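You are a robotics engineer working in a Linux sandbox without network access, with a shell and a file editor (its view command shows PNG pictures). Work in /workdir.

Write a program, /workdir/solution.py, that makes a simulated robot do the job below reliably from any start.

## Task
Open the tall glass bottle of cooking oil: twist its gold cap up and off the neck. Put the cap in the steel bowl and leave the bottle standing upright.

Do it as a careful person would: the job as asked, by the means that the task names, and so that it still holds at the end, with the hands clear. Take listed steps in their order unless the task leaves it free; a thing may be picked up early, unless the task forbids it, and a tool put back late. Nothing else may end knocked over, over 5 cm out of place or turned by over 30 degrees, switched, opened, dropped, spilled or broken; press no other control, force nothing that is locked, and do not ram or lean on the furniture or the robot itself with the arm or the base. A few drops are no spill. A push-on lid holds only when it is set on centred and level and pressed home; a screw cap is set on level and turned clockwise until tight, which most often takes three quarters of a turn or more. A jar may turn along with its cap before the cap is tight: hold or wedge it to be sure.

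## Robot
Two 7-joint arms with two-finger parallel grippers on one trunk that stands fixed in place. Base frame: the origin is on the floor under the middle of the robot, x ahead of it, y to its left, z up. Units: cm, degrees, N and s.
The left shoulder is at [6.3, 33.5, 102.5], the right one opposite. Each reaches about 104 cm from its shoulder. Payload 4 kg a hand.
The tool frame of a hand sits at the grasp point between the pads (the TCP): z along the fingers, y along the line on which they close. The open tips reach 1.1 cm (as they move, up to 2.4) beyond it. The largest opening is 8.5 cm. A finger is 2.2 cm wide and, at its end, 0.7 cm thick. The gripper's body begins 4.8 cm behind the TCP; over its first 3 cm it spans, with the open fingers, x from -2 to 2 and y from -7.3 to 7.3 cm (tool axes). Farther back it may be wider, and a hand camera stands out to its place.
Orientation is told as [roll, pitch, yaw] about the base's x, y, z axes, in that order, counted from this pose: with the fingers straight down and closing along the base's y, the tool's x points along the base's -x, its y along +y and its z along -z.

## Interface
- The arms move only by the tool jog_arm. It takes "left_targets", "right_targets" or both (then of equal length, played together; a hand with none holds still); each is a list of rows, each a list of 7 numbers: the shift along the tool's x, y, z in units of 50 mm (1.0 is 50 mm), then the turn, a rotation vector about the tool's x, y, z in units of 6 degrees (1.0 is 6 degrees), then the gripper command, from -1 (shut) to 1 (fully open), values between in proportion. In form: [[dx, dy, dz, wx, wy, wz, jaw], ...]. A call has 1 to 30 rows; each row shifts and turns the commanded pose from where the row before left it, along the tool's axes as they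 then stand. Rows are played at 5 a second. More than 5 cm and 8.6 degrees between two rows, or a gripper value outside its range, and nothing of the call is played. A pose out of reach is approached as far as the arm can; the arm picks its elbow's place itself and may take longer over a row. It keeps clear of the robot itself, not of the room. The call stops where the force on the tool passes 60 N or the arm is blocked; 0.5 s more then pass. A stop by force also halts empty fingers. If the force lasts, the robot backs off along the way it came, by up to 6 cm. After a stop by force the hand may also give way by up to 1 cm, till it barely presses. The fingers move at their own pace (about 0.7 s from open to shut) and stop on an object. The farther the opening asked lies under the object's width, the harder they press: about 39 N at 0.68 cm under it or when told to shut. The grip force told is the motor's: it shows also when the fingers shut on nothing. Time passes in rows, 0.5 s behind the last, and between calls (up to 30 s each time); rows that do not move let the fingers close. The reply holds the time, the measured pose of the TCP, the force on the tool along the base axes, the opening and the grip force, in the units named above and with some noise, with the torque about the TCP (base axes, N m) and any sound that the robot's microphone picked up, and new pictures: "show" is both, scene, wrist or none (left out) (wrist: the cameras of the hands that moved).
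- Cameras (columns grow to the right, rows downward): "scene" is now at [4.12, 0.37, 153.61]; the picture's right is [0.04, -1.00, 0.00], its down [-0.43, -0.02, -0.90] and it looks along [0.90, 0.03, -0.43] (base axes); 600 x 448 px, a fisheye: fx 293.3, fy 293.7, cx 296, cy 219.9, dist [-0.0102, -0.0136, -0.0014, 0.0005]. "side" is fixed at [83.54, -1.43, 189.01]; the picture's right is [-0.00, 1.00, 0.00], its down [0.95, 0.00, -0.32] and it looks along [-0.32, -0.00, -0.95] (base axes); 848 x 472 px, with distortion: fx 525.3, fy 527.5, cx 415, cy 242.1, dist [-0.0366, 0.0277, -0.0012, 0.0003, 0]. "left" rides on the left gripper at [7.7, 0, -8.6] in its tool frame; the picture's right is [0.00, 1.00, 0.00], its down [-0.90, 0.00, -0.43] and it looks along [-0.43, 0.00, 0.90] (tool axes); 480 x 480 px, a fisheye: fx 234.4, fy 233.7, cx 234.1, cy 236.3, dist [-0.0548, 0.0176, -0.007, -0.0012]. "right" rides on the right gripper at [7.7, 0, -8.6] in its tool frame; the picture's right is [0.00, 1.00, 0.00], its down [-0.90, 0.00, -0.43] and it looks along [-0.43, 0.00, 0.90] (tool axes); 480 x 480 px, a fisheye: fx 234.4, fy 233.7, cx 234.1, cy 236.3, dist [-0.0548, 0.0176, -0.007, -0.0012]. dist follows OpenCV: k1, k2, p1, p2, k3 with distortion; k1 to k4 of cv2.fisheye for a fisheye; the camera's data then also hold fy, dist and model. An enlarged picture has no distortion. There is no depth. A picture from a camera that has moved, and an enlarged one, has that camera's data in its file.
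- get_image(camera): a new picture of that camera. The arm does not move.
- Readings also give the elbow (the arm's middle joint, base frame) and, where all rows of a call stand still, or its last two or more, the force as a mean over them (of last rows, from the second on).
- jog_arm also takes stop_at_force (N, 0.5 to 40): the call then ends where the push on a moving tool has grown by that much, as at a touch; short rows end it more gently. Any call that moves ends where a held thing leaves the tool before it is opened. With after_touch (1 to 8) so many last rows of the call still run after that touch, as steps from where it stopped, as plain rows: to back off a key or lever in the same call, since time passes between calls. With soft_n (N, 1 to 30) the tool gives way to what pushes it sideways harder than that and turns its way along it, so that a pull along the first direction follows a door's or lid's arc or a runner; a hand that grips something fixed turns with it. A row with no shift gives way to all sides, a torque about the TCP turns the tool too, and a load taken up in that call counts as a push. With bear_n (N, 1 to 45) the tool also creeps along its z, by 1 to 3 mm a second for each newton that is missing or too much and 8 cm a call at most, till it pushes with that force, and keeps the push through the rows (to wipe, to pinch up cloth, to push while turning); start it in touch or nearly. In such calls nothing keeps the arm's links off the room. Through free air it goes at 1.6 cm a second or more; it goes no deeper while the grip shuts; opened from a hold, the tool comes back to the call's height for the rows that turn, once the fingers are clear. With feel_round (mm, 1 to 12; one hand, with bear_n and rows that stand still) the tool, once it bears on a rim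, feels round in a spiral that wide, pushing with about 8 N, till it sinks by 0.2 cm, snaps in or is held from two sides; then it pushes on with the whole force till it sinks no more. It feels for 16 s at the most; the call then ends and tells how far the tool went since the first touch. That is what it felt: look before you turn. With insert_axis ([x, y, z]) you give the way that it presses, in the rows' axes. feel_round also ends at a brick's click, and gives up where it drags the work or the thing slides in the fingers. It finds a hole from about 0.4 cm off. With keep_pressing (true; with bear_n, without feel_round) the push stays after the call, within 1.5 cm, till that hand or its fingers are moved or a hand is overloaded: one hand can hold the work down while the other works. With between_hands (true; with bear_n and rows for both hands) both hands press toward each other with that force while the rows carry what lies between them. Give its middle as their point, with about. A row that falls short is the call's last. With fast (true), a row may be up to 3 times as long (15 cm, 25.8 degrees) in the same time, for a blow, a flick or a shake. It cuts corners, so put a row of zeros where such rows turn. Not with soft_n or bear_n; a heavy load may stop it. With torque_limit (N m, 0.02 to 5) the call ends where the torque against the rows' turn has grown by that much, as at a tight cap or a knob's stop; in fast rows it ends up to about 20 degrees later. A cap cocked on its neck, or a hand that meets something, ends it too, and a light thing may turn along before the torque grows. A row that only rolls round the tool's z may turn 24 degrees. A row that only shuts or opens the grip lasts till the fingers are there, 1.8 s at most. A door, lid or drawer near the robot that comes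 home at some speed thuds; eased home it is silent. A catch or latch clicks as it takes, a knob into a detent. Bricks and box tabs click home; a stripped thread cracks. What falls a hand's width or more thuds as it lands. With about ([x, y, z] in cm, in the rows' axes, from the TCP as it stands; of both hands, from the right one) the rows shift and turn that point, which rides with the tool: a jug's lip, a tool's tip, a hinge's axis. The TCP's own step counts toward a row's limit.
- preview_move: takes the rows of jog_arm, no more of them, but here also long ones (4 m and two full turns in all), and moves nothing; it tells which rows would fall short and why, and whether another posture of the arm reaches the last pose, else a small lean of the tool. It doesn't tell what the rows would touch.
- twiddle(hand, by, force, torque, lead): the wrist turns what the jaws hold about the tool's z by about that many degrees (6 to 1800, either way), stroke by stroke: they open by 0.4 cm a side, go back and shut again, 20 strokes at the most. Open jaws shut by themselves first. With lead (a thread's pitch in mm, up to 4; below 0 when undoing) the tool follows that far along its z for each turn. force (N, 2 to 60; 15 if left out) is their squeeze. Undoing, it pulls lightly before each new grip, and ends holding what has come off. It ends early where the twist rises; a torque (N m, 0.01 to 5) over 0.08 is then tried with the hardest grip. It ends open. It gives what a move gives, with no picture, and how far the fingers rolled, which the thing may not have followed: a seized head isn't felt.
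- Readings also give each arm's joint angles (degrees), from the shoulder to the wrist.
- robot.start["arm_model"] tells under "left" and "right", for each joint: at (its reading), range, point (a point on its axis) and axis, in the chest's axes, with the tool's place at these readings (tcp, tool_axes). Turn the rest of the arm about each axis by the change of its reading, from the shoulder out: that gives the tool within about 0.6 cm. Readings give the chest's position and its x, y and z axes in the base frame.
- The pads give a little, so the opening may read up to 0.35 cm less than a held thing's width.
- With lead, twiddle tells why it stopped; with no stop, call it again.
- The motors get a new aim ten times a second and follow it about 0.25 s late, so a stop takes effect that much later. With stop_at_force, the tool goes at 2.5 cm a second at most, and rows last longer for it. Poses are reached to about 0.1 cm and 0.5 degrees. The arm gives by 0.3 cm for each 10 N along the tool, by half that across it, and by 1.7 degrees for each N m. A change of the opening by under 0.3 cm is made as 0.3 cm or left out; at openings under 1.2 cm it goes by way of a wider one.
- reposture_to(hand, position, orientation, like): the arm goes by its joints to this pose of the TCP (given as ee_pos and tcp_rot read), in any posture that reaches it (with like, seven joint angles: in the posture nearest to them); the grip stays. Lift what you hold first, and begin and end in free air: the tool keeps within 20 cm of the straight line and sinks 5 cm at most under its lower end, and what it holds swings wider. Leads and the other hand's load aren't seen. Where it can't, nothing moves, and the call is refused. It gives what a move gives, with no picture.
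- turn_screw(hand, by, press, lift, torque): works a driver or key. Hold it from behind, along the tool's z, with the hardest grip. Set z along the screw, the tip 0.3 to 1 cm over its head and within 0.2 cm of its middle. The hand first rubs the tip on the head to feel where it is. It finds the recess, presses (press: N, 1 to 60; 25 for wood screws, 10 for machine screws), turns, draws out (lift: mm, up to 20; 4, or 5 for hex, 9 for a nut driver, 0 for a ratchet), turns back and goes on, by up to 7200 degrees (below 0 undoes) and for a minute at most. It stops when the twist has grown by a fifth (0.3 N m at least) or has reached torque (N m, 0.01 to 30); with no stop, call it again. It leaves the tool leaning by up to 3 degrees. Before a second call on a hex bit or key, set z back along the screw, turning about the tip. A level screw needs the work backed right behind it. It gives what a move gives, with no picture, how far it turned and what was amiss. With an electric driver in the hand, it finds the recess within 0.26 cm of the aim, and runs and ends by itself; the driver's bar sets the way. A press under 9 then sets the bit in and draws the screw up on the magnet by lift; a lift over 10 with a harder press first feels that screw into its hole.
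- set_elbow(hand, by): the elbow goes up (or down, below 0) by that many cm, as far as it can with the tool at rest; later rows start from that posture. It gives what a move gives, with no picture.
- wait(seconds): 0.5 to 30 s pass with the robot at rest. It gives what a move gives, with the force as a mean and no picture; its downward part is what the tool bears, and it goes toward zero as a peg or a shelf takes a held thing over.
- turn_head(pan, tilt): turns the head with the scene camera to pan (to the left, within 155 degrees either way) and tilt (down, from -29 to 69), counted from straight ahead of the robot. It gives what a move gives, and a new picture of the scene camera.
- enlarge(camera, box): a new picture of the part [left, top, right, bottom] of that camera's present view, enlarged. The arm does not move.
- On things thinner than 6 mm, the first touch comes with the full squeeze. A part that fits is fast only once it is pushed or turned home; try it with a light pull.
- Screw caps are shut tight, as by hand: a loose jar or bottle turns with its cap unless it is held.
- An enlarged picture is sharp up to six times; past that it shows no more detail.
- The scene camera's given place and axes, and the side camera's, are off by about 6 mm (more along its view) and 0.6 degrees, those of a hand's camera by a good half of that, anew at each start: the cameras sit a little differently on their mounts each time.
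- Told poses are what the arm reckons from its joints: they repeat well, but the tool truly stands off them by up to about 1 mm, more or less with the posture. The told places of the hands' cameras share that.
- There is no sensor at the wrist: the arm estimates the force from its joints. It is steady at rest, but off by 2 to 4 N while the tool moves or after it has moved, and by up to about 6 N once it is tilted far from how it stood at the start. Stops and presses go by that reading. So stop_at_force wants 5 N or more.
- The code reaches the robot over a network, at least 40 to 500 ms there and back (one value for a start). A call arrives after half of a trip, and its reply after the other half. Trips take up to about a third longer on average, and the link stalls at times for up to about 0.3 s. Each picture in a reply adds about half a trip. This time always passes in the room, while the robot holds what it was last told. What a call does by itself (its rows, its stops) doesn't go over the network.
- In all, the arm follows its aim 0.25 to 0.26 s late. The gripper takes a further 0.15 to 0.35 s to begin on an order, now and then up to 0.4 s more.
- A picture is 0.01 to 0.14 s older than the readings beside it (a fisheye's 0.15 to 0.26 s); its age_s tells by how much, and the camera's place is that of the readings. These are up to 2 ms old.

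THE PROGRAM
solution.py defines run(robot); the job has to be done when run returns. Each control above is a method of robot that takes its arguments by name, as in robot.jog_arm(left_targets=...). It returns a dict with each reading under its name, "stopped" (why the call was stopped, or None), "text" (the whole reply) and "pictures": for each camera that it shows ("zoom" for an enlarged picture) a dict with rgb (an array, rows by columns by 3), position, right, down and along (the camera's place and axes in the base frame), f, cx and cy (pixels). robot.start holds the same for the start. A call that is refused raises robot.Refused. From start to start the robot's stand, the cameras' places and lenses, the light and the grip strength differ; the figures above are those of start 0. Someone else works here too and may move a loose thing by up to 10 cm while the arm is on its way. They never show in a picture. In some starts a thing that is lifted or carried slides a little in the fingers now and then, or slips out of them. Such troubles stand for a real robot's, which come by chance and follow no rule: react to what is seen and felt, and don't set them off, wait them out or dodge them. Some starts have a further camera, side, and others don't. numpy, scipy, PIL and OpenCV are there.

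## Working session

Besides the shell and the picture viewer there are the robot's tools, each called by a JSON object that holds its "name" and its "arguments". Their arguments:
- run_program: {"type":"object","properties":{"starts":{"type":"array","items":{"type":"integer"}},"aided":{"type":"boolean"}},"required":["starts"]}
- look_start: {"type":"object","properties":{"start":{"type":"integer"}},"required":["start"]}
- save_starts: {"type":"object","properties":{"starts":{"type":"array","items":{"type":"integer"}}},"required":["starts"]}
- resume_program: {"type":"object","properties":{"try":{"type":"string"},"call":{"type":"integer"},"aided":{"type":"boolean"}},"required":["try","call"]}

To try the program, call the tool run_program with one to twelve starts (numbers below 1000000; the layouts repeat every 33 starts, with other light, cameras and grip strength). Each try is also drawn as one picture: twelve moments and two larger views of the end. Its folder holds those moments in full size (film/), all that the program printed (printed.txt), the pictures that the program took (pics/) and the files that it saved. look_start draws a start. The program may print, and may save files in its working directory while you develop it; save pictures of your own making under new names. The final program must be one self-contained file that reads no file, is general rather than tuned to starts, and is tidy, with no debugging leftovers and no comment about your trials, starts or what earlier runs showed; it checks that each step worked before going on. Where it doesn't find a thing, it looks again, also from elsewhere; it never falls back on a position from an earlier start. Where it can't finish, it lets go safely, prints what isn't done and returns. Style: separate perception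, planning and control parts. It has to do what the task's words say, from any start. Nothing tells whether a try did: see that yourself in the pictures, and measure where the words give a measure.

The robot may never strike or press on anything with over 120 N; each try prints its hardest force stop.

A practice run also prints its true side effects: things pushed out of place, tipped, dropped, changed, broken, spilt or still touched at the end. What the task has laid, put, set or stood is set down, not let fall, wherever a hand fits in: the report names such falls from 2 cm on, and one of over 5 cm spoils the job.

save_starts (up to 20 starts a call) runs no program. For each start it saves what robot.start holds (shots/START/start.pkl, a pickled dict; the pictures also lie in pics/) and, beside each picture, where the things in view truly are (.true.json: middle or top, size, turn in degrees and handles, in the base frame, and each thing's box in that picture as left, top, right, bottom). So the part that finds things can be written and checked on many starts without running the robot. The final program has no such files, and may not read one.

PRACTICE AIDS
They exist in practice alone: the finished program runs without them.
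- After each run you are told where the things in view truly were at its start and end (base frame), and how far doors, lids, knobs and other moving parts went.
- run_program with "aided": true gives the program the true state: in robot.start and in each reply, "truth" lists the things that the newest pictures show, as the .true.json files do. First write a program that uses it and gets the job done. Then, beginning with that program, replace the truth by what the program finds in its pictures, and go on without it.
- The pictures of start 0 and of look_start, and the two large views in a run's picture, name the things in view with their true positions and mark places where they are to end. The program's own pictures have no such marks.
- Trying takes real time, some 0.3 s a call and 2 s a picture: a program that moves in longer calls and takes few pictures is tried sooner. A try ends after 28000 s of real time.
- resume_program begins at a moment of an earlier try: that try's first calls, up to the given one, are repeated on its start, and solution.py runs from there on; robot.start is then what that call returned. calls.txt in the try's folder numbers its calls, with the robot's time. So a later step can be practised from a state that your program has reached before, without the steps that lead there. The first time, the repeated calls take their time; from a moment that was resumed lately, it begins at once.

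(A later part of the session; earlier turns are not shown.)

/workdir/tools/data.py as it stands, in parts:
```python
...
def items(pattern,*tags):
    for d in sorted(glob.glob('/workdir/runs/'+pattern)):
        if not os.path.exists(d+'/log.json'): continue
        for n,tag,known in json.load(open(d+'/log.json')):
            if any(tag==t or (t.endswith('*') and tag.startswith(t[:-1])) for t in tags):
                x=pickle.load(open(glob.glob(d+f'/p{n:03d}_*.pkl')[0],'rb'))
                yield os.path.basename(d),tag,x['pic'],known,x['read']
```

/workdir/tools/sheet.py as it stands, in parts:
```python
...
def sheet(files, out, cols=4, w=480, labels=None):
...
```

```bash
cd /workdir && ls -la . src tools runs && cat src/1_head.py
```

```text
.:
total 76
drwxr-xr-x  9 agent agent 4096 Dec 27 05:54 .
drwxr-xr-x 22 root  root  4096 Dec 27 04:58 ..
-rw-r--r--  1 agent agent  927 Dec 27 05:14 exp1.py
-rw-r--r--  1 agent agent 1630 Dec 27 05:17 exp2.py
-rw-r--r--  1 agent agent 1347 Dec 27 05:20 exp3.py
-rw-r--r--  1 agent agent 1321 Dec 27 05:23 exp4.py
-rw-r--r--  1 agent agent 1584 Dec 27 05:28 exp5.py
-rw-r--r--  1 agent agent 4653 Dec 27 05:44 exp6.py
-rw-r--r--  1 agent agent  975 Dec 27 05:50 exp7.py
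drwxr-xr-x  2 agent agent 4096 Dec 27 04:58 pics
drwxr-xr-x 24 agent agent 4096 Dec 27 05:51 runs
drwxr-xr-x 42 agent agent 4096 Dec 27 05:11 shots
-rw-r--r--  1 agent agent 4438 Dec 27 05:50 solution.py
drwxr-xr-x  2 agent agent 4096 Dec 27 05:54 src
drwxr-xr-x  3 agent agent 4096 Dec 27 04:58 start0
drwxr-xr-x  2 agent agent 4096 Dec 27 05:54 tools
drwxr-xr-x  2 agent agent 4096 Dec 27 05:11 viz

runs:
total 96
drwxr-xr-x 24 agent agent 4096 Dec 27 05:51 .
drwxr-xr-x  9 agent agent 4096 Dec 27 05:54 ..
drwxr-xr-x  4 agent agent 4096 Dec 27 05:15 003_start0
drwxr-xr-x  4 agent agent 4096 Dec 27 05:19 004_start0
drwxr-xr-x  4 agent agent 4096 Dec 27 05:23 005_start0
drwxr-xr-x  4 agent agent 4096 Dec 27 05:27 006_start0
drwxr-xr-x  4 agent agent 4096 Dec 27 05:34 007_start0
drwxr-xr-x  4 agent agent 4096 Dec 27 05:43 008_start1
drwxr-xr-x  4 agent agent 4096 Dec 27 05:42 008_start2
drwxr-xr-x  4 agent agent 4096 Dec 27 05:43 008_start3
drwxr-xr-x  4 agent agent 4096 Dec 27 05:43 008_start4
drwxr-xr-x  4 agent agent 4096 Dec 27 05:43 008_start5
drwxr-xr-x  4 agent agent 4096 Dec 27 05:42 008_start6
drwxr-xr-x  4 agent agent 4096 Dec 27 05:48 009_start10
drwxr-xr-x  4 agent agent 4096 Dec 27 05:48 009_start11
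drwxr-xr-x  4 agent agent 4096 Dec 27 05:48 009_start12
drwxr-xr-x  4 agent agent 4096 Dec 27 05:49 009_start13
drwxr-xr-x  4 agent agent 4096 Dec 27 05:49 009_start14
drwxr-xr-x  4 agent agent 4096 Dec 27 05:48 009_start15
drwxr-xr-x  4 agent agent 4096 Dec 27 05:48 009_start16
drwxr-xr-x  4 agent agent 4096 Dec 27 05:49 009_start7
drwxr-xr-x  4 agent agent 4096 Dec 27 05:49 009_start8
drwxr-xr-x  4 agent agent 4096 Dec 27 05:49 009_start9
drwxr-xr-x  4 agent agent 4096 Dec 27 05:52 010_start11

src:
total 20
drwxr-xr-x 2 agent agent 4096 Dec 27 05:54 .
drwxr-xr-x 9 agent agent 4096 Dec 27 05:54 ..
-rw-r--r-- 1 agent agent 2667 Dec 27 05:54 1_head.py
-rw-r--r-- 1 agent agent 7631 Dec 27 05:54 2_perception.py

tools:
total 28
drwxr-xr-x 2 agent agent 4096 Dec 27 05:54 .
drwxr-xr-x 9 agent agent 4096 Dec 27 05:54 ..
-rw-r--r-- 1 agent agent 3463 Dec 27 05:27 base.py
-rw-r--r-- 1 agent agent  475 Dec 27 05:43 data.py
-rw-r--r-- 1 agent agent 2593 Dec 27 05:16 kin.py
-rw-r--r-- 1 agent agent  521 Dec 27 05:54 ptest.py
-rw-r--r-- 1 agent agent  890 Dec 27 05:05 sheet.py
"""Twist the gold cap off the oil bottle, put it in the steel bowl, leave the bottle standing.

The left hand holds the bottle where it stands. The right hand takes the cap from the side and
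undoes it in strokes, swinging round the bottle's axis, then lifts it off and sets it in the bowl.

Parts: geometry, perception (pictures to places), planning (places to hand poses), control (hand
poses to robot calls) and the job itself. Units are cm, degrees and N, in the base frame.
"""
from collections import namedtuple
from functools import cached_property

import cv2
import numpy as np
from scipy.ndimage import map_coordinates
from scipy.optimize import least_squares
from scipy.spatial.transform import Rotation

# The things.
BOTTLE_HALF_WIDTH = 3.1
BOTTLE_CORNER = 1.0
BOTTLE_HEIGHT = 28.8
CAP_ABOVE_FOOT = 28.15
CAP_RADIUS = 1.58
CAP_HEIGHT = 2.1
BOWL_RADIUS = 8.8
BOWL_HEIGHT = 6.5

# The robot.
SHOULDER = {"left": np.array([6.3, 33.5, 102.5]), "right": np.array([6.3, -33.5, 102.5])}
WRIST_TO_TCP = 31.0
WRIST_REACH = 71.0
FULL_OPENING = 8.5


class JobFailed(Exception):
    """A step could not be done."""


# ------------------------------------------------------------------------------------------------
# Geometry
# ------------------------------------------------------------------------------------------------

UP = np.array([0.0, 0.0, 1.0])
FINGERS_DOWN = np.diag([-1.0, 1.0, -1.0])

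Pose = namedtuple("Pose", "point axes")


def heading(yaw):
    """Level unit vector(s) for the given yaw(s)."""
    yaw = np.radians(yaw)
    return np.stack([np.cos(yaw), np.sin(yaw), np.zeros_like(yaw)], axis=-1)


def yaw_of(vector):
    return float(np.degrees(np.arctan2(vector[1], vector[0])))


def level_distance(a, b):
    return np.linalg.norm((np.asarray(a) - b)[..., :2], axis=-1)


def hand_pose(point, yaw, pitch, back=0.0):
    """Pose that points at `point` from `back` cm away, pitched down, with the camera on top."""
    sin, cos = np.sin(np.radians(pitch)), np.cos(np.radians(pitch))
    z = cos * heading(yaw) - sin * UP
    x = sin * heading(yaw) + cos * UP
    return Pose(point - back * z, np.column_stack([x, np.cross(z, x), z]))


def shifted(pose, offset):
    return Pose(pose.point + offset, pose.axes)


def turn_between(a, b):
    """Rotation vector in degrees from pose a to pose b, in a's axes."""
    return Rotation.from_matrix(a.axes.T @ b.axes).as_rotvec(degrees=True)


def grid(centre, reach, step):
    """Level square grid of points round a centre."""
    ticks = np.arange(-reach, reach + step / 2, step)
    x, y = np.meshgrid(ticks, ticks)
    return centre + np.column_stack([x.ravel(), y.ravel(), np.zeros(x.size)])
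```

```bash
cd /workdir && cat src/2_perception.py
```

```text
# ------------------------------------------------------------------------------------------------
# Perception
# ------------------------------------------------------------------------------------------------

def ramp(values, low, high):
    return np.clip((values - low) / (high - low), 0.0, 1.0)


class View:
    """A picture (fisheye or enlarged) with its camera."""

    def __init__(self, picture):
        self.rgb = np.asarray(picture["rgb"], np.float32)
        self.origin = np.asarray(picture["position"], float)
        self.axes = np.array([picture["right"], picture["down"], picture["along"]], float)
        self.focal = np.array([picture["f"], picture.get("fy", picture["f"])], float)
        self.centre = np.array([picture["cx"], picture["cy"]], float)
        self.size = np.array(self.rgb.shape[1::-1])
        self.fisheye = picture.get("model") == "fisheye"
        self.dist = np.asarray(picture.get("dist", np.zeros(4)), float)

    def _bend(self, angle):
        return angle * np.polyval([*self.dist[::-1], 1.0], angle ** 2)

    def project(self, points):
        local = (np.asarray(points) - self.origin) @ self.axes.T
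        across, depth = local[..., :2], local[..., 2:]
        if not self.fisheye:
            return self.centre + self.focal * across / np.maximum(depth, 1e-3)
        radius = np.linalg.norm(across, axis=-1, keepdims=True) + 1e-9
        angle = np.minimum(np.arctan2(radius, depth), 1.5)
        return self.centre + self.focal * across / radius * self._bend(angle)

    def rays(self, pixels):
        across = (np.asarray(pixels, float) - self.centre) / self.focal
        radius = np.linalg.norm(across, axis=-1, keepdims=True) + 1e-9
        angles = np.linspace(0.0, 1.4, 281)
        angle = np.interp(radius, self._bend(angles), angles) if self.fisheye else np.arctan(radius)
        return np.concatenate([across / radius * np.sin(angle), np.cos(angle)], axis=-1) @ self.axes

    def sample(self, image, points):
        """Values of an image of this view at points in space; 0 outside the picture."""
        pixels = self.project(points)
        return map_coordinates(image, [pixels[..., 1], pixels[..., 0]], order=1)

    def pixels_per_cm(self, point):
        toward = point - self.origin
        across = np.cross(toward, self.axes[1])
        return np.linalg.norm(self.project(point + across / np.linalg.norm(across))
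                              - self.project(point))

    @cached_property
    def amber(self):
        """Saturation of the pixels whose hue is that of gold or oil, 0 for the others."""
        red, green, blue = cv2.split(cv2.GaussianBlur(self.rgb, (0, 0), 0.7))
        spread = red - blue
        hue = (green - blue) / np.maximum(spread, 1.0)
        return np.maximum(spread, 0.0) / (red + 12.0) * ramp(hue, 0.15, 0.3) * ramp(-hue, -1.2, -1.0)

    @cached_property
    def shade(self):
        """Logarithm of the brightness."""
        return np.log(cv2.GaussianBlur(self.rgb.mean(axis=2), (0, 0), 1.0) + 12.0)


def spot_bottle(view):
    """Rough middle of the cap: a small gold spot over clear glass over a column of oil."""
    _, labels, stats, middles = cv2.connectedComponentsWithStats((view.amber > 0.42).astype("u1"))
    spots = middles[1:][(stats[1:, cv2.CC_STAT_AREA] >= 15) & (stats[1:, cv2.CC_STAT_AREA] < 5000)]
    if not len(spots):
        return None
    rays = view.rays(spots)
    caps = (view.origin + rays[:, None] * np.geomspace(12.0, 140.0, 200)[:, None]).reshape(-1, 3)
    across = np.cross(caps - view.origin, UP)
    across /= np.linalg.norm(across, axis=1, keepdims=True) + 1e-9

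    def colour(sideways, heights, low, high):
        side, height = (a.reshape(-1, 1, 1) for a in np.meshgrid(sideways, heights))
        points = caps + side * across + (height - CAP_ABOVE_FOOT) * UP
        return ramp(view.sample(view.amber, points), low, high).mean(axis=0)

    cap = colour([-1.0, 0.0, 1.0], CAP_ABOVE_FOOT + np.array([-0.6, 0.6]), 0.3, 0.55)
    by_cap = colour([-2.6, 2.6], [CAP_ABOVE_FOOT], 0.3, 0.55)
    glass = colour([-0.7, 0.7], [18.0, 20.0, 22.0, 24.0], 0.3, 0.55)
    oil = colour([-1.5, 0.0, 1.5], np.linspace(0.0, 11.0, 8), 0.4, 0.65)
    by_oil = colour([-5.5, 5.5], [2.0, 5.0, 8.0], 0.4, 0.65)
    scores = np.maximum(cap - by_cap, 0.0) * np.maximum(oil - by_oil, 0.0) * (1.0 - glass)
    best = int(np.argmax(scores))
    return caps[best] if scores[best] > 0.35 else None


def gold_outline(view, guess):
    """Outline pixels of the gold patch that lies most on the guessed place of the cap."""
    scale = view.pixels_per_cm(guess)
    mask = cv2.morphologyEx((view.amber > 0.36).astype("u1"), cv2.MORPH_OPEN, np.ones((5, 5)))
    rows, columns = np.indices(mask.shape)
    middle = view.project(guess)
    near = np.hypot(columns - middle[0], rows - middle[1]) < 2.0 * scale
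    count, labels = cv2.connectedComponents(mask)
    overlaps = np.bincount(labels[near & (mask > 0)], minlength=count)
    if overlaps.max() < 1.5 * scale ** 2:
        return None
    return cv2.convexHull(cv2.findNonZero((labels == overlaps.argmax()).astype("u1")))[:, 0]


def measure_cap(view, guess):
    """Middle of the upright cap, by fitting a cylinder's outline to it in an enlarged view."""
    outline = gold_outline(view, guess)
    if outline is None:
        return None
    ring = CAP_RADIUS * heading(np.arange(0.0, 360.0, 6.0))
    rims = np.concatenate([ring + CAP_HEIGHT / 2 * UP, ring - CAP_HEIGHT / 2 * UP])
    directions = heading(np.arange(0.0, 360.0, 10.0))[:, :2].T
    extents = (outline @ directions).max(axis=0)
    scale = view.pixels_per_cm(guess)

    def misfit(middle):
        return ((view.project(middle + rims) @ directions).max(axis=0) - extents) / scale

    fit = least_squares(misfit, least_squares(misfit, guess).x, loss="cauchy", f_scale=0.03)
    return fit.x if np.mean(np.abs(fit.fun) < 0.1) > 0.8 else None


def measure_bottle_yaw(view, foot):
    """Yaw (modulo 90) of the square bottle, from the near outline of its foot."""
    normals = heading(yaw_of(view.origin - foot) + np.linspace(-75.0, 75.0, 61))
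    middles = grid(foot, 1.6, 0.1)[:, None]
    best_score, best_yaw = 0.0, None
    for yaw in np.arange(0.0, 90.0, 2.5):
        sides = heading(np.array([yaw, yaw + 90.0]))
        reach = BOTTLE_HALF_WIDTH / (np.abs(normals @ sides.T) ** 6).sum(axis=1) ** (1 / 6)
        inside, outside = (ramp(view.sample(view.amber, middles + (reach + gap)[:, None] * normals),
                                0.2, 0.5) for gap in (-0.2, 0.2))
        score = (inside - outside).mean(axis=1).max()
        if score > best_score:
            best_score, best_yaw = score, yaw
    return best_yaw if best_score > 0.4 else None


def rim_contrast(view, feet):
    """Share of the rim that is dark inside and light outside, for bowls standing at `feet`."""
    ring = heading(np.arange(0.0, 360.0, 10.0))
    rims = feet[:, None] + BOWL_HEIGHT * UP
    inside = view.sample(view.shade, rims + (BOWL_RADIUS - 1.1) * ring)
    outside = view.sample(view.shade, rims + (BOWL_RADIUS + 0.6) * ring)
    return (np.clip((outside - inside) / 0.8, -1.0, 1.0) * (inside > 0)).mean(axis=1)


def find_bowl(views, near, reach):
    """Middle of the bowl's foot, on the level of `near` and within reach of it."""
    feet = grid(near, reach, 1.0)
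    best = feet[np.argmax(sum(rim_contrast(view, feet) for view in views))]
    feet = grid(best, 2.0, 0.2)
    scores = np.array([rim_contrast(view, feet) for view in views])
    total = scores.sum(axis=0)
    top = total >= total.max() - 0.02
    return feet[top].mean(axis=0) if scores[:, top].max() > 0.6 else None
```

```bash
cd /workdir && cat tools/base.py; echo ------; cat exp6.py 2>/dev/null || cat tools/exp6.py; echo -----; cat tools/data.py; echo ----; cat tools/ptest.py; echo ----; cat /tmp/t1.py
```

```text
import numpy as np, cv2, pickle, os, time
from scipy.spatial.transform import Rotation as Rot
np.set_printoptions(precision=2,suppress=True,linewidth=150,formatter={'float':lambda v:'%.2f'%v})
R0=np.diag([-1.,1,-1])
def rpy2R(r): return Rot.from_euler('xyz',r,degrees=True).as_matrix()@R0
def R2rpy(R): return Rot.from_matrix(R@R0).as_euler('xyz',degrees=True)
def frame(yaw,pitch,up=True):
    y,p=np.radians([yaw,pitch]); z=np.array([np.cos(p)*np.cos(y),np.cos(p)*np.sin(y),-np.sin(p)])
    x=np.array([np.sin(p)*np.cos(y),np.sin(p)*np.sin(y),np.cos(p)])*(1 if up else -1)
    return np.c_[x,np.cross(z,x),z]
def project(pic,P):
    P=np.atleast_2d(P)-pic['position']; x,y,z=P@pic['right'],P@pic['down'],P@pic['along']
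    if pic.get('model')=='fisheye':
        r=np.hypot(x,y)+1e-9; t=np.arctan2(r,z); k=pic['dist']; td=t*(1+k[0]*t**2+k[1]*t**4+k[2]*t**6+k[3]*t**8)
        x,y=x/r*td,y/r*td
    else: x,y=x/z,y/z
    return np.c_[pic['cx']+pic['f']*x,pic['cy']+pic.get('fy',pic['f'])*y]
class B:
    def __init__(s,robot):
        s.r=robot; s.last=dict(robot.start); s.n=0
        s.jaw={h:(1. if robot.start[h+'_width']>8.3 else -1.) for h in('left','right')}
        s.cmd={h:s.pose(h) for h in('left','right')}
    def pose(s,h): return np.array(s.last[h+'_ee_pos']),rpy2R(s.last[h+'_tcp_rot'])
    def call(s,name,**k):
        o=getattr(s.r,name)(**k); s.last.update(o)
        if name=='reposture_to': s.cmd[k['hand']]=(np.array(k['position'],float),rpy2R(k['orientation']))
        extra=[l for l in o.get('text','').split('\n') if l and 'times; it has' not in l and not l.startswith(('taken','t:','left','right','chest','head'))]
        if extra: print('   NOTE',extra)
        for c,p in (o.get('pictures') or {}).items():
            pickle.dump(dict(pic=p,read={a:b for a,b in s.last.items() if a not in('pictures','arm_model')}),open(f'p{s.n:03d}_{c}.pkl','wb')); s.n+=1
        return o
    def show(s,h,tag=''):
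        l=s.last; p,R=s.pose(h); z=R[:,2]
        print(f"{tag} t{l['t']} {h[0]} p{p} d{p-s.cmd[h][0]} yaw{np.degrees(np.arctan2(z[1],z[0])):.1f} pit{np.degrees(-np.arcsin(z[2])):.1f} F{l[h+'_contact_force']} M{l[h+'_moment']} w{l[h+'_width']} g{l[h+'_grip_force']} q{np.round(l[h+'_joint angles'][2:]).astype(int).tolist()} {l['stopped'] or ''}")
    def rows(s,p0,Ra,poses,jaw,step=3.,ang=7.):
        out=[]
        for p1,Rb in poses:
            w=Rot.from_matrix(Ra.T@Rb).as_rotvec(); n=max(1,int(np.ceil(max(np.linalg.norm(p1-p0)/step,np.degrees(np.linalg.norm(w))/ang))))
            for i in range(n):
                Ri=Ra@Rot.from_rotvec(w*i/n).as_matrix()
                out.append([*(Ri.T@(p1-p0)/n/5),*(np.degrees(w)/n/6),jaw])
            p0,Ra=p1,Rb
        return [[float(v) for v in r] for r in out]
    def move(s,h,poses,jaw=None,step=3.,ang=7.,**k):
        if jaw is not None: s.jaw[h]=jaw
        rows=s.rows(*s.cmd[h],poses,s.jaw[h],step,ang); s.cmd[h]=poses[-1]
        for i in range(0,len(rows),30):
            o=s.call('jog_arm',**{h+'_targets':rows[i:i+30]},**k)
            if o['stopped']: s.cmd[h]=s.pose(h); break
        return o
    def grip(s,h,jaw,n=1,**k):
        s.jaw[h]=jaw
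        return s.call('jog_arm',**{h+'_targets':[[0,0,0,0,0,0,jaw]]*n},**k)
    def zoom(s,cam,P,half):
        pic=s.call('get_image',camera=cam)['pictures'][cam]
        u,v=project(pic,P)[0]
        return s.call('enlarge',camera=cam,box=[int(u-half),int(v-half),int(u+half),int(v+half)])['pictures']['zoom']
------
import json
class T:
    def __init__(s,b): s.b=b; s.known={}; s.log=[]
    def look(s,tag,*cams):
        for c in cams:
            s.b.call('get_image',camera=c); s.note(tag+'_'+c)
    def note(s,tag):
        for t in s.b.last['truth']:
            n=t['name']
            if n in('lid','canola oil bottle','steel bowl'):
                old=s.known.get(n)
                if old is None or np.linalg.norm(np.subtract(old['centre'],t['centre']))>(1. if n!='lid' else 1e9): print('  TRUTH',tag,s.b.last['t'],n,t['centre'],t['yaw'],t['tilt'])
                s.known[n]=t
        s.log.append((s.b.n-1,tag,dict(s.known))); json.dump(s.log,open('log.json','w'))
    def __getitem__(s,n): return np.array(s.known[n]['centre'])
def run(robot):
    import sys; out=sys.stdout; sys.stdout=open('log.txt','w',buffering=1)
    try: run2(robot)
    finally: sys.stdout=out
def run2(robot):
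    b=B(robot); t=T(b); Z=np.array([0,0,1.]); BO='canola oil bottle'
    def mv(h,poses,**k):
        b.cmd[h]=b.pose(h); o=b.move(h,poses,**k)
        if o['stopped'] or np.linalg.norm(b.pose(h)[0]-poses[-1][0])>.4: b.show(h,'OFF')
    b.call('turn_head',pan=0,tilt=35); t.note('a_scene')
    b.zoom('scene',t[BO],55); t.note('a_zoom')
    def aim(p): d=t[BO]-p; return np.degrees(np.arctan2(d[1],d[0]))
    p=np.array([52,10,116.]); b.call('reposture_to',hand='left',position=list(p),orientation=list(R2rpy(frame(aim(p),25))),like=[25,35,-35,120,-50,-60,30]); b.show('left','rep')
    p=np.array([56,-16,128.]); b.call('reposture_to',hand='right',position=list(p),orientation=list(R2rpy(frame(20,42))),like=[10,5,-10,85,10,50,-10]); b.show('right','rep')
    t.look('b','left','right','scene')
    RL=frame(0,3)
    for back in (20,13,7.5):
        for k in range(3):
            c=t[BO]*[1,1,0]+98.3*Z
            mv('left',[(c-back*RL[:,2],RL)],step=2.5); t.look(f'c{back}','left','right')
            if np.linalg.norm((t[BO]-c)[:2])<.5: break
    mv('left',[(c,RL)],step=1.5); t.look('d','left')
    b.grip('left',-1); b.show('left','shut'); t.look('e','right')
    cap=t[BO]*[1,1,0]+113.3*Z
    d=cap-[6.3,-33.5,102.5]; mid=np.degrees(np.arctan2(d[1],d[0])); D=np.linalg.norm(d); el=np.arcsin(d[2]/D); pit=25
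    cone=(D*D+30.95**2-71**2)/(2*D*30.95); half=min(35,np.degrees(np.arccos(min(1,(cone+np.sin(el)*np.sin(np.radians(pit)))/np.cos(el)/np.cos(np.radians(pit))))))
    print('swing',mid,half); y0,y1=mid-half,mid+half
    def at(y,back=.6,dz=0): R=frame(y,pit); return (cap+dz*Z-back*R[:,2],R)
    mv('right',[at(y1,12)],jaw=.3); b.zoom('right',cap,55); t.note('f_zoom')
    mv('right',[at(y,12) for y in np.linspace(y1,y0,11)[1:]]); b.zoom('right',cap,55); t.note('g_zoom')
    mv('right',[at(y0)],step=1.5); t.look('h','right')
    done=0
    while True:
        b.grip('right',-1); w=b.last['right_width']
        b.cmd['right']=at(y0); b.show('right','y0'); b.move('right',[at(y) for y in np.linspace(y0,y1,13)[1:]]); b.show('right','y1'); done+=y1-y0
        t.look('i','right'); L=t.known['lid']; print('stroke',done,w,L['centre'],L['yaw'],L['tilt'],b.last['right_contact_force'],b.last['left_contact_force'],b.last['stopped'])
        if done>270:
            l0=b.last['left_ee_pos'][2]; r0=b.last['right_ee_pos'][2]; f0=b.last['right_contact_force'][2]
            b.move('right',[at(y1,dz=.8)],step=.2); dl=b.last['left_ee_pos'][2]-l0
            print('  pull: left %.2f right %.2f df %.1f'%(dl,b.last['right_ee_pos'][2]-r0,b.last['right_contact_force'][2]-f0))
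            if b.last['right_ee_pos'][2]-r0-dl>.45: break
            b.move('right',[at(y1)],step=.2)
        if done>700: return
        b.grip('right',.3); mv('right',[at(y) for y in np.linspace(y1,y0,11)[1:]])
    def held(tag):
        t.look(tag,'right'); p,R=b.pose('right'); print(tag,b.last['t'],'w',b.last['right_width'],'in hand',R.T@(t['lid']-p),t['lid'],b.last['stopped'])
    mv('right',[at(y1,dz=3.5)],step=.5); held('j')
    mv('right',[at(y1,10,-.5)],step=1.5); held('k'); b.zoom('scene',cap-8*Z,45); t.note('k_zoom')
    b.grip('left',1); mv('left',[(c-9*RL[:,2],RL),(np.array([52,10,116.]),frame(-20,25))],step=2.5); t.look('l','left','scene'); held('l')
    for h in (20,12):
        bowl=t['steel bowl']*[1,1,0]+85*Z
        mv('right',[(bowl+h*Z,frame(20,55 if h>15 else 72))],step=2); held(f'm{h}')
    bowl=t['steel bowl']*[1,1,0]+85*Z; R=frame(20,72)
    mv('right',[(bowl+4.2*Z,R)],step=1.5); held('n')
    b.move('right',[(bowl+1*Z,R)],step=.2,stop_at_force=5); b.show('right','touch'); held('o')
    b.grip('right',.2); mv('right',[(bowl+12*Z,R)],step=1.5); held('p'); b.zoom('right',bowl,70); t.note('p_zoom'); b.zoom('scene',bowl,40); t.note('q_zoom')
-----
import json,pickle,glob,os,numpy as np
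def items(pattern,*tags):
    for d in sorted(glob.glob('/workdir/runs/'+pattern)):
        if not os.path.exists(d+'/log.json'): continue
        for n,tag,known in json.load(open(d+'/log.json')):
            if any(tag==t or (t.endswith('*') and tag.startswith(t[:-1])) for t in tags):
                x=pickle.load(open(glob.glob(d+f'/p{n:03d}_*.pkl')[0],'rb'))
                yield os.path.basename(d),tag,x['pic'],known,x['read']
----
import sys,time,os; sys.path.insert(0,'/workdir/tools')
from data import *; from sheet import sheet
exec(open('/workdir/src/1_head.py').read()+open('/workdir/src/2_perception.py').read())
np.set_printoptions(precision=2,suppress=True,linewidth=150)
def stats(name,E):
    ok=np.array([e for e in E if e is not None]); print(name,'n',len(E),'miss',len(E)-len(ok),*(('mean',ok.mean(0),'sd',ok.std(0),'max',np.abs(ok).max(0)) if len(ok) else ()))
def cap_of(k): return np.array(k['canola oil bottle']['centre'])+[0,0,13.75]
----
exec(open('/workdir/tools/ptest.py').read())
E=[]; t=time.time()
for s in os.listdir('/workdir/shots'):
    p=pickle.load(open(f'/workdir/shots/{s}/start.pkl','rb'))['pictures']['scene']; c=np.array(json.load(open(f'/workdir/shots/{s}/pics/000_scene.true.json'))['things'][0]['centre'])+[0,0,13.75]
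    r=spot_bottle(View(p)); E.append(None if r is None else r-c)
stats('start scene',E); print((time.time()-t)/len(E))
for tag in ('a_scene','b_scene','b_left','b_right','c20_left','c13_left','c7.5_left','c7.5_right','l_left','m20_right'):
    E=[]
    for d,tag,p,k,r in items('00[89]*',tag):
        r=spot_bottle(View(p)); E.append(None if r is None else r-cap_of(k))
    stats(tag,E)
for tag in ('a_zoom','f_zoom','g_zoom'):
    E=[]
    for d,tag,p,k,r in items('00[89]*',tag):
        r=measure_cap(View(p),cap_of(k)+[.5,.5,-.5]); E.append(None if r is None else r-cap_of(k))
    stats(tag,E)
for tag in ('b_left','b_right','c20_left','c13_left','c7.5_left'):
    E=[]
    for d,tag,p,k,r in items('00[89]*',tag):
        r=measure_bottle_yaw(View(p),cap_of(k)-[0,0,28.15]); E.append(None if r is None else np.array([(r+45)%90-45]))
    stats('yaw '+tag,E)
for tag in ('a_scene','b_scene','b_left','b_right','l_left','l_scene','m20_right','m12_right'):
    E=[]
    for d,tag,p,k,r in items('00[89]*',tag):
        c=cap_of(k)-[0,0,28.15]; r=find_bowl([View(p)],c,45); E.append(None if r is None else r-c-[-13,-14,0])
    stats('bowl '+tag,E)
```

```bash
cd /workdir && cat tools/sheet.py && cat tools/kin.py && cat > /tmp/v1.py <<'E'
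exec(open('/workdir/tools/ptest.py').read())
L=[];lab=[]
for d,tag,p,k,r in items('009_start9','a_scene','a_zoom','b_left','b_right','c20_left','c13_left','c7.5_left','d_left','e_right','f_zoom','g_zoom','h_right','j_right','k_right','k_zoom','l_left','l_scene','m20_right','m12_right','n_right','o_right','p_right','p_zoom','q_zoom'):
    L.append(p['rgb']);lab.append(tag)
sheet(L,'/workdir/viz/s.png',6,320,lab)
E
python3 /tmp/v1.py; cat runs/009_start9/log.txt | head -60
```

```text
import sys, cv2, numpy as np
def sheet(files, out, cols=4, w=480, labels=None):
    ims=[]
    for i,f in enumerate(files):
        im=cv2.imread(f) if isinstance(f,str) else f
        if im is None: im=np.zeros((100,100,3),np.uint8)
        h=int(im.shape[0]*w/im.shape[1]); im=cv2.resize(im,(w,h),interpolation=cv2.INTER_AREA if w<im.shape[1] else cv2.INTER_CUBIC)
        cv2.putText(im,str(labels[i]) if labels else str(i),(5,18),0,0.55,(0,255,0),2); ims.append(im)
    H=max(i.shape[0] for i in ims)
    ims=[np.pad(i,((0,H-i.shape[0]),(0,0),(0,0))) for i in ims]
    while len(ims)%cols: ims.append(np.zeros_like(ims[0]))
    cv2.imwrite(out,np.vstack([np.hstack(ims[i:i+cols]) for i in range(0,len(ims),cols)]))
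if __name__=='__main__':
    out=sys.argv[1]; cols=int(sys.argv[2]); w=int(sys.argv[3]); f=sys.argv[4:]
    sheet(f,out,cols,w,['/'.join(x.split('/')[-3::2]) for x in f])
import numpy as np, pickle, cv2
from scipy.spatial.transform import Rotation as Rot
from scipy.optimize import least_squares
S=pickle.load(open('/workdir/shots/0/start.pkl','rb'))
def fk(hand,q,S=S):
    m=S['arm_model'][hand]; R=np.eye(3); t=np.zeros(3); pts=[]
    for at,p,a,qq in zip(m['at'],m['point'],m['axis'],q):
        p=np.array(p);a=np.array(a)/np.linalg.norm(a)
        pts.append(R@p+t)
        Rj=Rot.from_rotvec(a*np.radians(qq-at)).as_matrix()
        t=R@(p-Rj@p)+t; R=R@Rj
    c=np.array(S['chest position'])
    return R@np.array(m['tcp'])+t+c, R@np.array(m['tool_axes']).T, np.array(pts)+c
def frame(yaw,pitch,up=True):
    y,p=np.radians([yaw,pitch]); z=np.array([np.cos(p)*np.cos(y),np.cos(p)*np.sin(y),-np.sin(p)])
    x=np.array([np.sin(p)*np.cos(y),np.sin(p)*np.sin(y),np.cos(p)])*(1 if up else -1)
    return np.c_[x,np.cross(z,x),z]
def ik(hand,p,R,q0,elbow=None,w=0.002):
    m=S['arm_model'][hand]; lo,hi=np.array(m['range']).T
    def f(q):
        pp,RR,pts=fk(hand,q)
        r=[pp-p,30*Rot.from_matrix(R.T@RR).as_rotvec(),w*(q-q0)]
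        if elbow is not None: r.append([0.05*(pts[3][2]-elbow)])
        return np.concatenate(r)
    r=least_squares(f,np.clip(q0,lo+1,hi-1),bounds=(lo,hi))
    return r.x,np.linalg.norm(r.fun[:6])
def ray(pic,uv):
    K=np.array([[pic['f'],0,pic['cx']],[0,pic.get('fy',pic['f']),pic['cy']],[0,0,1]])
    uv=np.array(uv,float).reshape(-1,1,2)
    if pic.get('model')=='fisheye': n=cv2.fisheye.undistortPoints(uv,K,np.array(pic['dist']))
    else: n=cv2.undistortPoints(uv,K,np.array(pic.get('dist',[0,0,0,0.])))
    n=n.reshape(-1,2); d=n[:,:1]*np.array(pic['right'])+n[:,1:]*np.array(pic['down'])+np.array(pic['along'])
    return d/np.linalg.norm(d,axis=1,keepdims=True)
def onz(pic,uv,z):
    d=ray(pic,uv); o=np.array(pic['position']); return o+d*((z-o[2])/d[:,2:])
def elbow_at(hand,p,R,swivel):
    sh=np.array([6.3,33.5 if hand=='left' else -33.5,102.5]); w=p-30.95*R[:,2]; d=np.linalg.norm(w-sh); u=(w-sh)/d
    a=(42.08**2-31.43**2+d*d)/(2*d); r=np.sqrt(max(42.08**2-a*a,0))
    up=np.array([0,0,1.])-u[2]*u; up/=np.linalg.norm(up); out=np.cross(up,u)*(1 if hand=='left' else -1)
    s=np.radians(swivel); return sh+a*u+r*(np.cos(s)*up+np.sin(s)*out)
def iks(hand,p,R,q0,swivel):
    m=S['arm_model'][hand]; lo,hi=np.array(m['range']).T; e=elbow_at(hand,p,R,swivel)
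    def f(q):
        pp,RR,pts=fk(hand,q)
        return np.concatenate([pp-p,30*Rot.from_matrix(R.T@RR).as_rotvec(),0.05*(pts[3]-e),0.0005*(q-q0)])
    r=least_squares(f,np.clip(q0,lo+1,hi-1),bounds=(lo,hi))
    return r.x,np.linalg.norm(r.fun[:6])
  TRUTH a_scene 1.4 canola oil bottle [81.0, -5.0, 99.4] 180.0 0
rep t8.9 l p[52.02 10.06 116.03] d[0.02 0.06 0.03] yaw-27.2 pit24.9 F[-1.9, -3.5, 1.1] M[0.37, -0.05, 0.69] w8.52 g0.0 q[22, 125, -23, -4, 25] 
rep t17.0 r p[55.98 -16.02 128.02] d[-0.02 -0.02 0.02] yaw20.0 pit42.2 F[1.2, -1.0, -0.6] M[-0.14, -0.01, 0.16] w8.52 g0.0 q[4, 84, -2, 50, 3] 
  TRUTH b_left 17.0 lid [81.0, -5.0, 113.1] 180.0 0
  TRUTH b_left 17.0 steel bowl [68.0, -19.0, 88.2] 180.0 0
shut t27.9 l p[80.98 -5.02 98.39] d[-0.02 -0.02 0.09] yaw-0.1 pit2.7 F[-1.1, -1.6, 2.4] M[0.18, 0.43, 0.35] w6.17 g42.3 q[15, 77, -56, -49, 25] 
swing 20.883158544531202 35
y0 t43.3 r p[80.54 -4.82 113.53] d[0.07 0.05 -0.02] yaw-13.9 pit25.0 F[1.2, -1.7, -0.4] M[-0.15, -0.31, 0.26] w3.24 g42.3 q[22, 62, 50, 41, -78] 
y1 t46.6 r p[80.66 -5.37 113.59] d[-0.04 0.08 0.04] yaw55.9 pit25.0 F[2.2, -1.3, 2.9] M[-0.21, 0.29, 0.32] w3.24 g42.7 q[-86, 58, 41, 39, 28] 
stroke 70.0 3.24 [80.9, -5.1, 113.2] -111.0 0 [2.2, -1.3, 2.9] [0.4, -2.4, 3.6] None
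y0 t53.4 r p[80.43 -4.82 113.62] d[-0.04 0.05 0.07] yaw-14.2 pit24.8 F[0.0, -0.7, 0.8] M[-0.07, -0.2, 0.19] w3.19 g42.8 q[43, 62, 28, 35, -67] 
y1 t56.7 r p[80.57 -5.46 113.68] d[-0.13 -0.01 0.13] yaw56.0 pit24.9 F[3.2, -0.9, 3.7] M[-0.42, 0.55, 0.53] w3.19 g42.3 q[-78, 59, 28, 36, 36] 
stroke 140.0 3.19 [80.9, -5.1, 113.3] -41.0 0 [3.2, -0.9, 3.7] [-0.3, -3.6, 3.8] None
y0 t64.1 r p[80.46 -4.80 113.55] d[-0.01 0.07 -0.00] yaw-14.1 pit24.9 F[2.1, -0.4, 0.5] M[-0.14, 0.08, 0.21] w3.17 g43.6 q[45, 62, 25, 34, -65] 
y1 t67.5 r p[80.60 -5.43 113.64] d[-0.10 0.02 0.09] yaw56.0 pit24.9 F[3.0, -0.7, 5.3] M[-0.43, 0.31, 0.49] w3.17 g42.9 q[-76, 59, 25, 36, 37] 
stroke 210.0 3.17 [80.9, -5.1, 113.4] 29.0 0 [3.0, -0.7, 5.3] [-1.7, -1.7, 3.1] None
y0 t74.9 r p[80.46 -4.85 113.68] d[-0.01 0.02 0.13] yaw-13.7 pit25.0 F[-0.3, -0.8, -1.1] M[-0.03, -0.31, 0.4] w3.19 g42.2 q[47, 62, 22, 34, -63] 
y1 t78.3 r p[80.63 -5.41 113.75] d[-0.07 0.04 0.20] yaw56.2 pit24.6 F[3.0, 0.2, 3.2] M[-0.43, 0.35, 0.39] w3.19 g42.4 q[-78, 58, 26, 36, 37] 
stroke 280.0 3.19 [80.9, -5.1, 113.5] 99.0 1 [3.0, 0.2, 3.2] [-2.7, -2.2, 4.2] None
  pull: left 0.01 right 0.65 df -3.1
j 81.7 w 3.19 in hand [-0.15 0.03 0.39] [80.90 -5.20 116.80] None
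k 83.7 w 3.19 in hand [-0.11 -0.01 0.50] [76.10 -12.20 116.70] None
l 89.8 w 3.19 in hand [-0.09 0.04 0.50] [76.20 -12.30 116.70] None
m20 92.6 w 3.19 in hand [-0.12 0.04 0.51] [68.20 -18.90 104.50] None
m12 94.2 w 3.19 in hand [-0.15 -0.02 0.41] [68.00 -19.00 96.50] None
n 96.3 w 3.19 in hand [-0.18 0.11 0.46] [68.00 -19.10 88.70] None
   NOTE ["stopped in row 10 (right hand): the force on the tool changed by as much as was asked; the commanded pose now lies on the row's line, as far along as the tool got"]
touch t99.1 r p[68.00 -18.94 87.85] d[0.00 0.00 0.00] yaw20.5 pit72.0 F[1.0, -2.5, 1.2] M[0.32, 0.25, 0.28] w3.19 g42.5 q[-33, 81, 32, 44, -14] stopped in row 10 (right hand): the force on the tool changed by as much as was asked; the commanded pose now lies on the row's line, as far along as the tool got
o 99.1 w 3.19 in hand [-0.19 0.06 0.52] [68.00 -19.00 87.30] None
p 102.6 w 5.08 in hand [-4.61 -0.14 9.59] [66.60 -19.40 86.40] None
```

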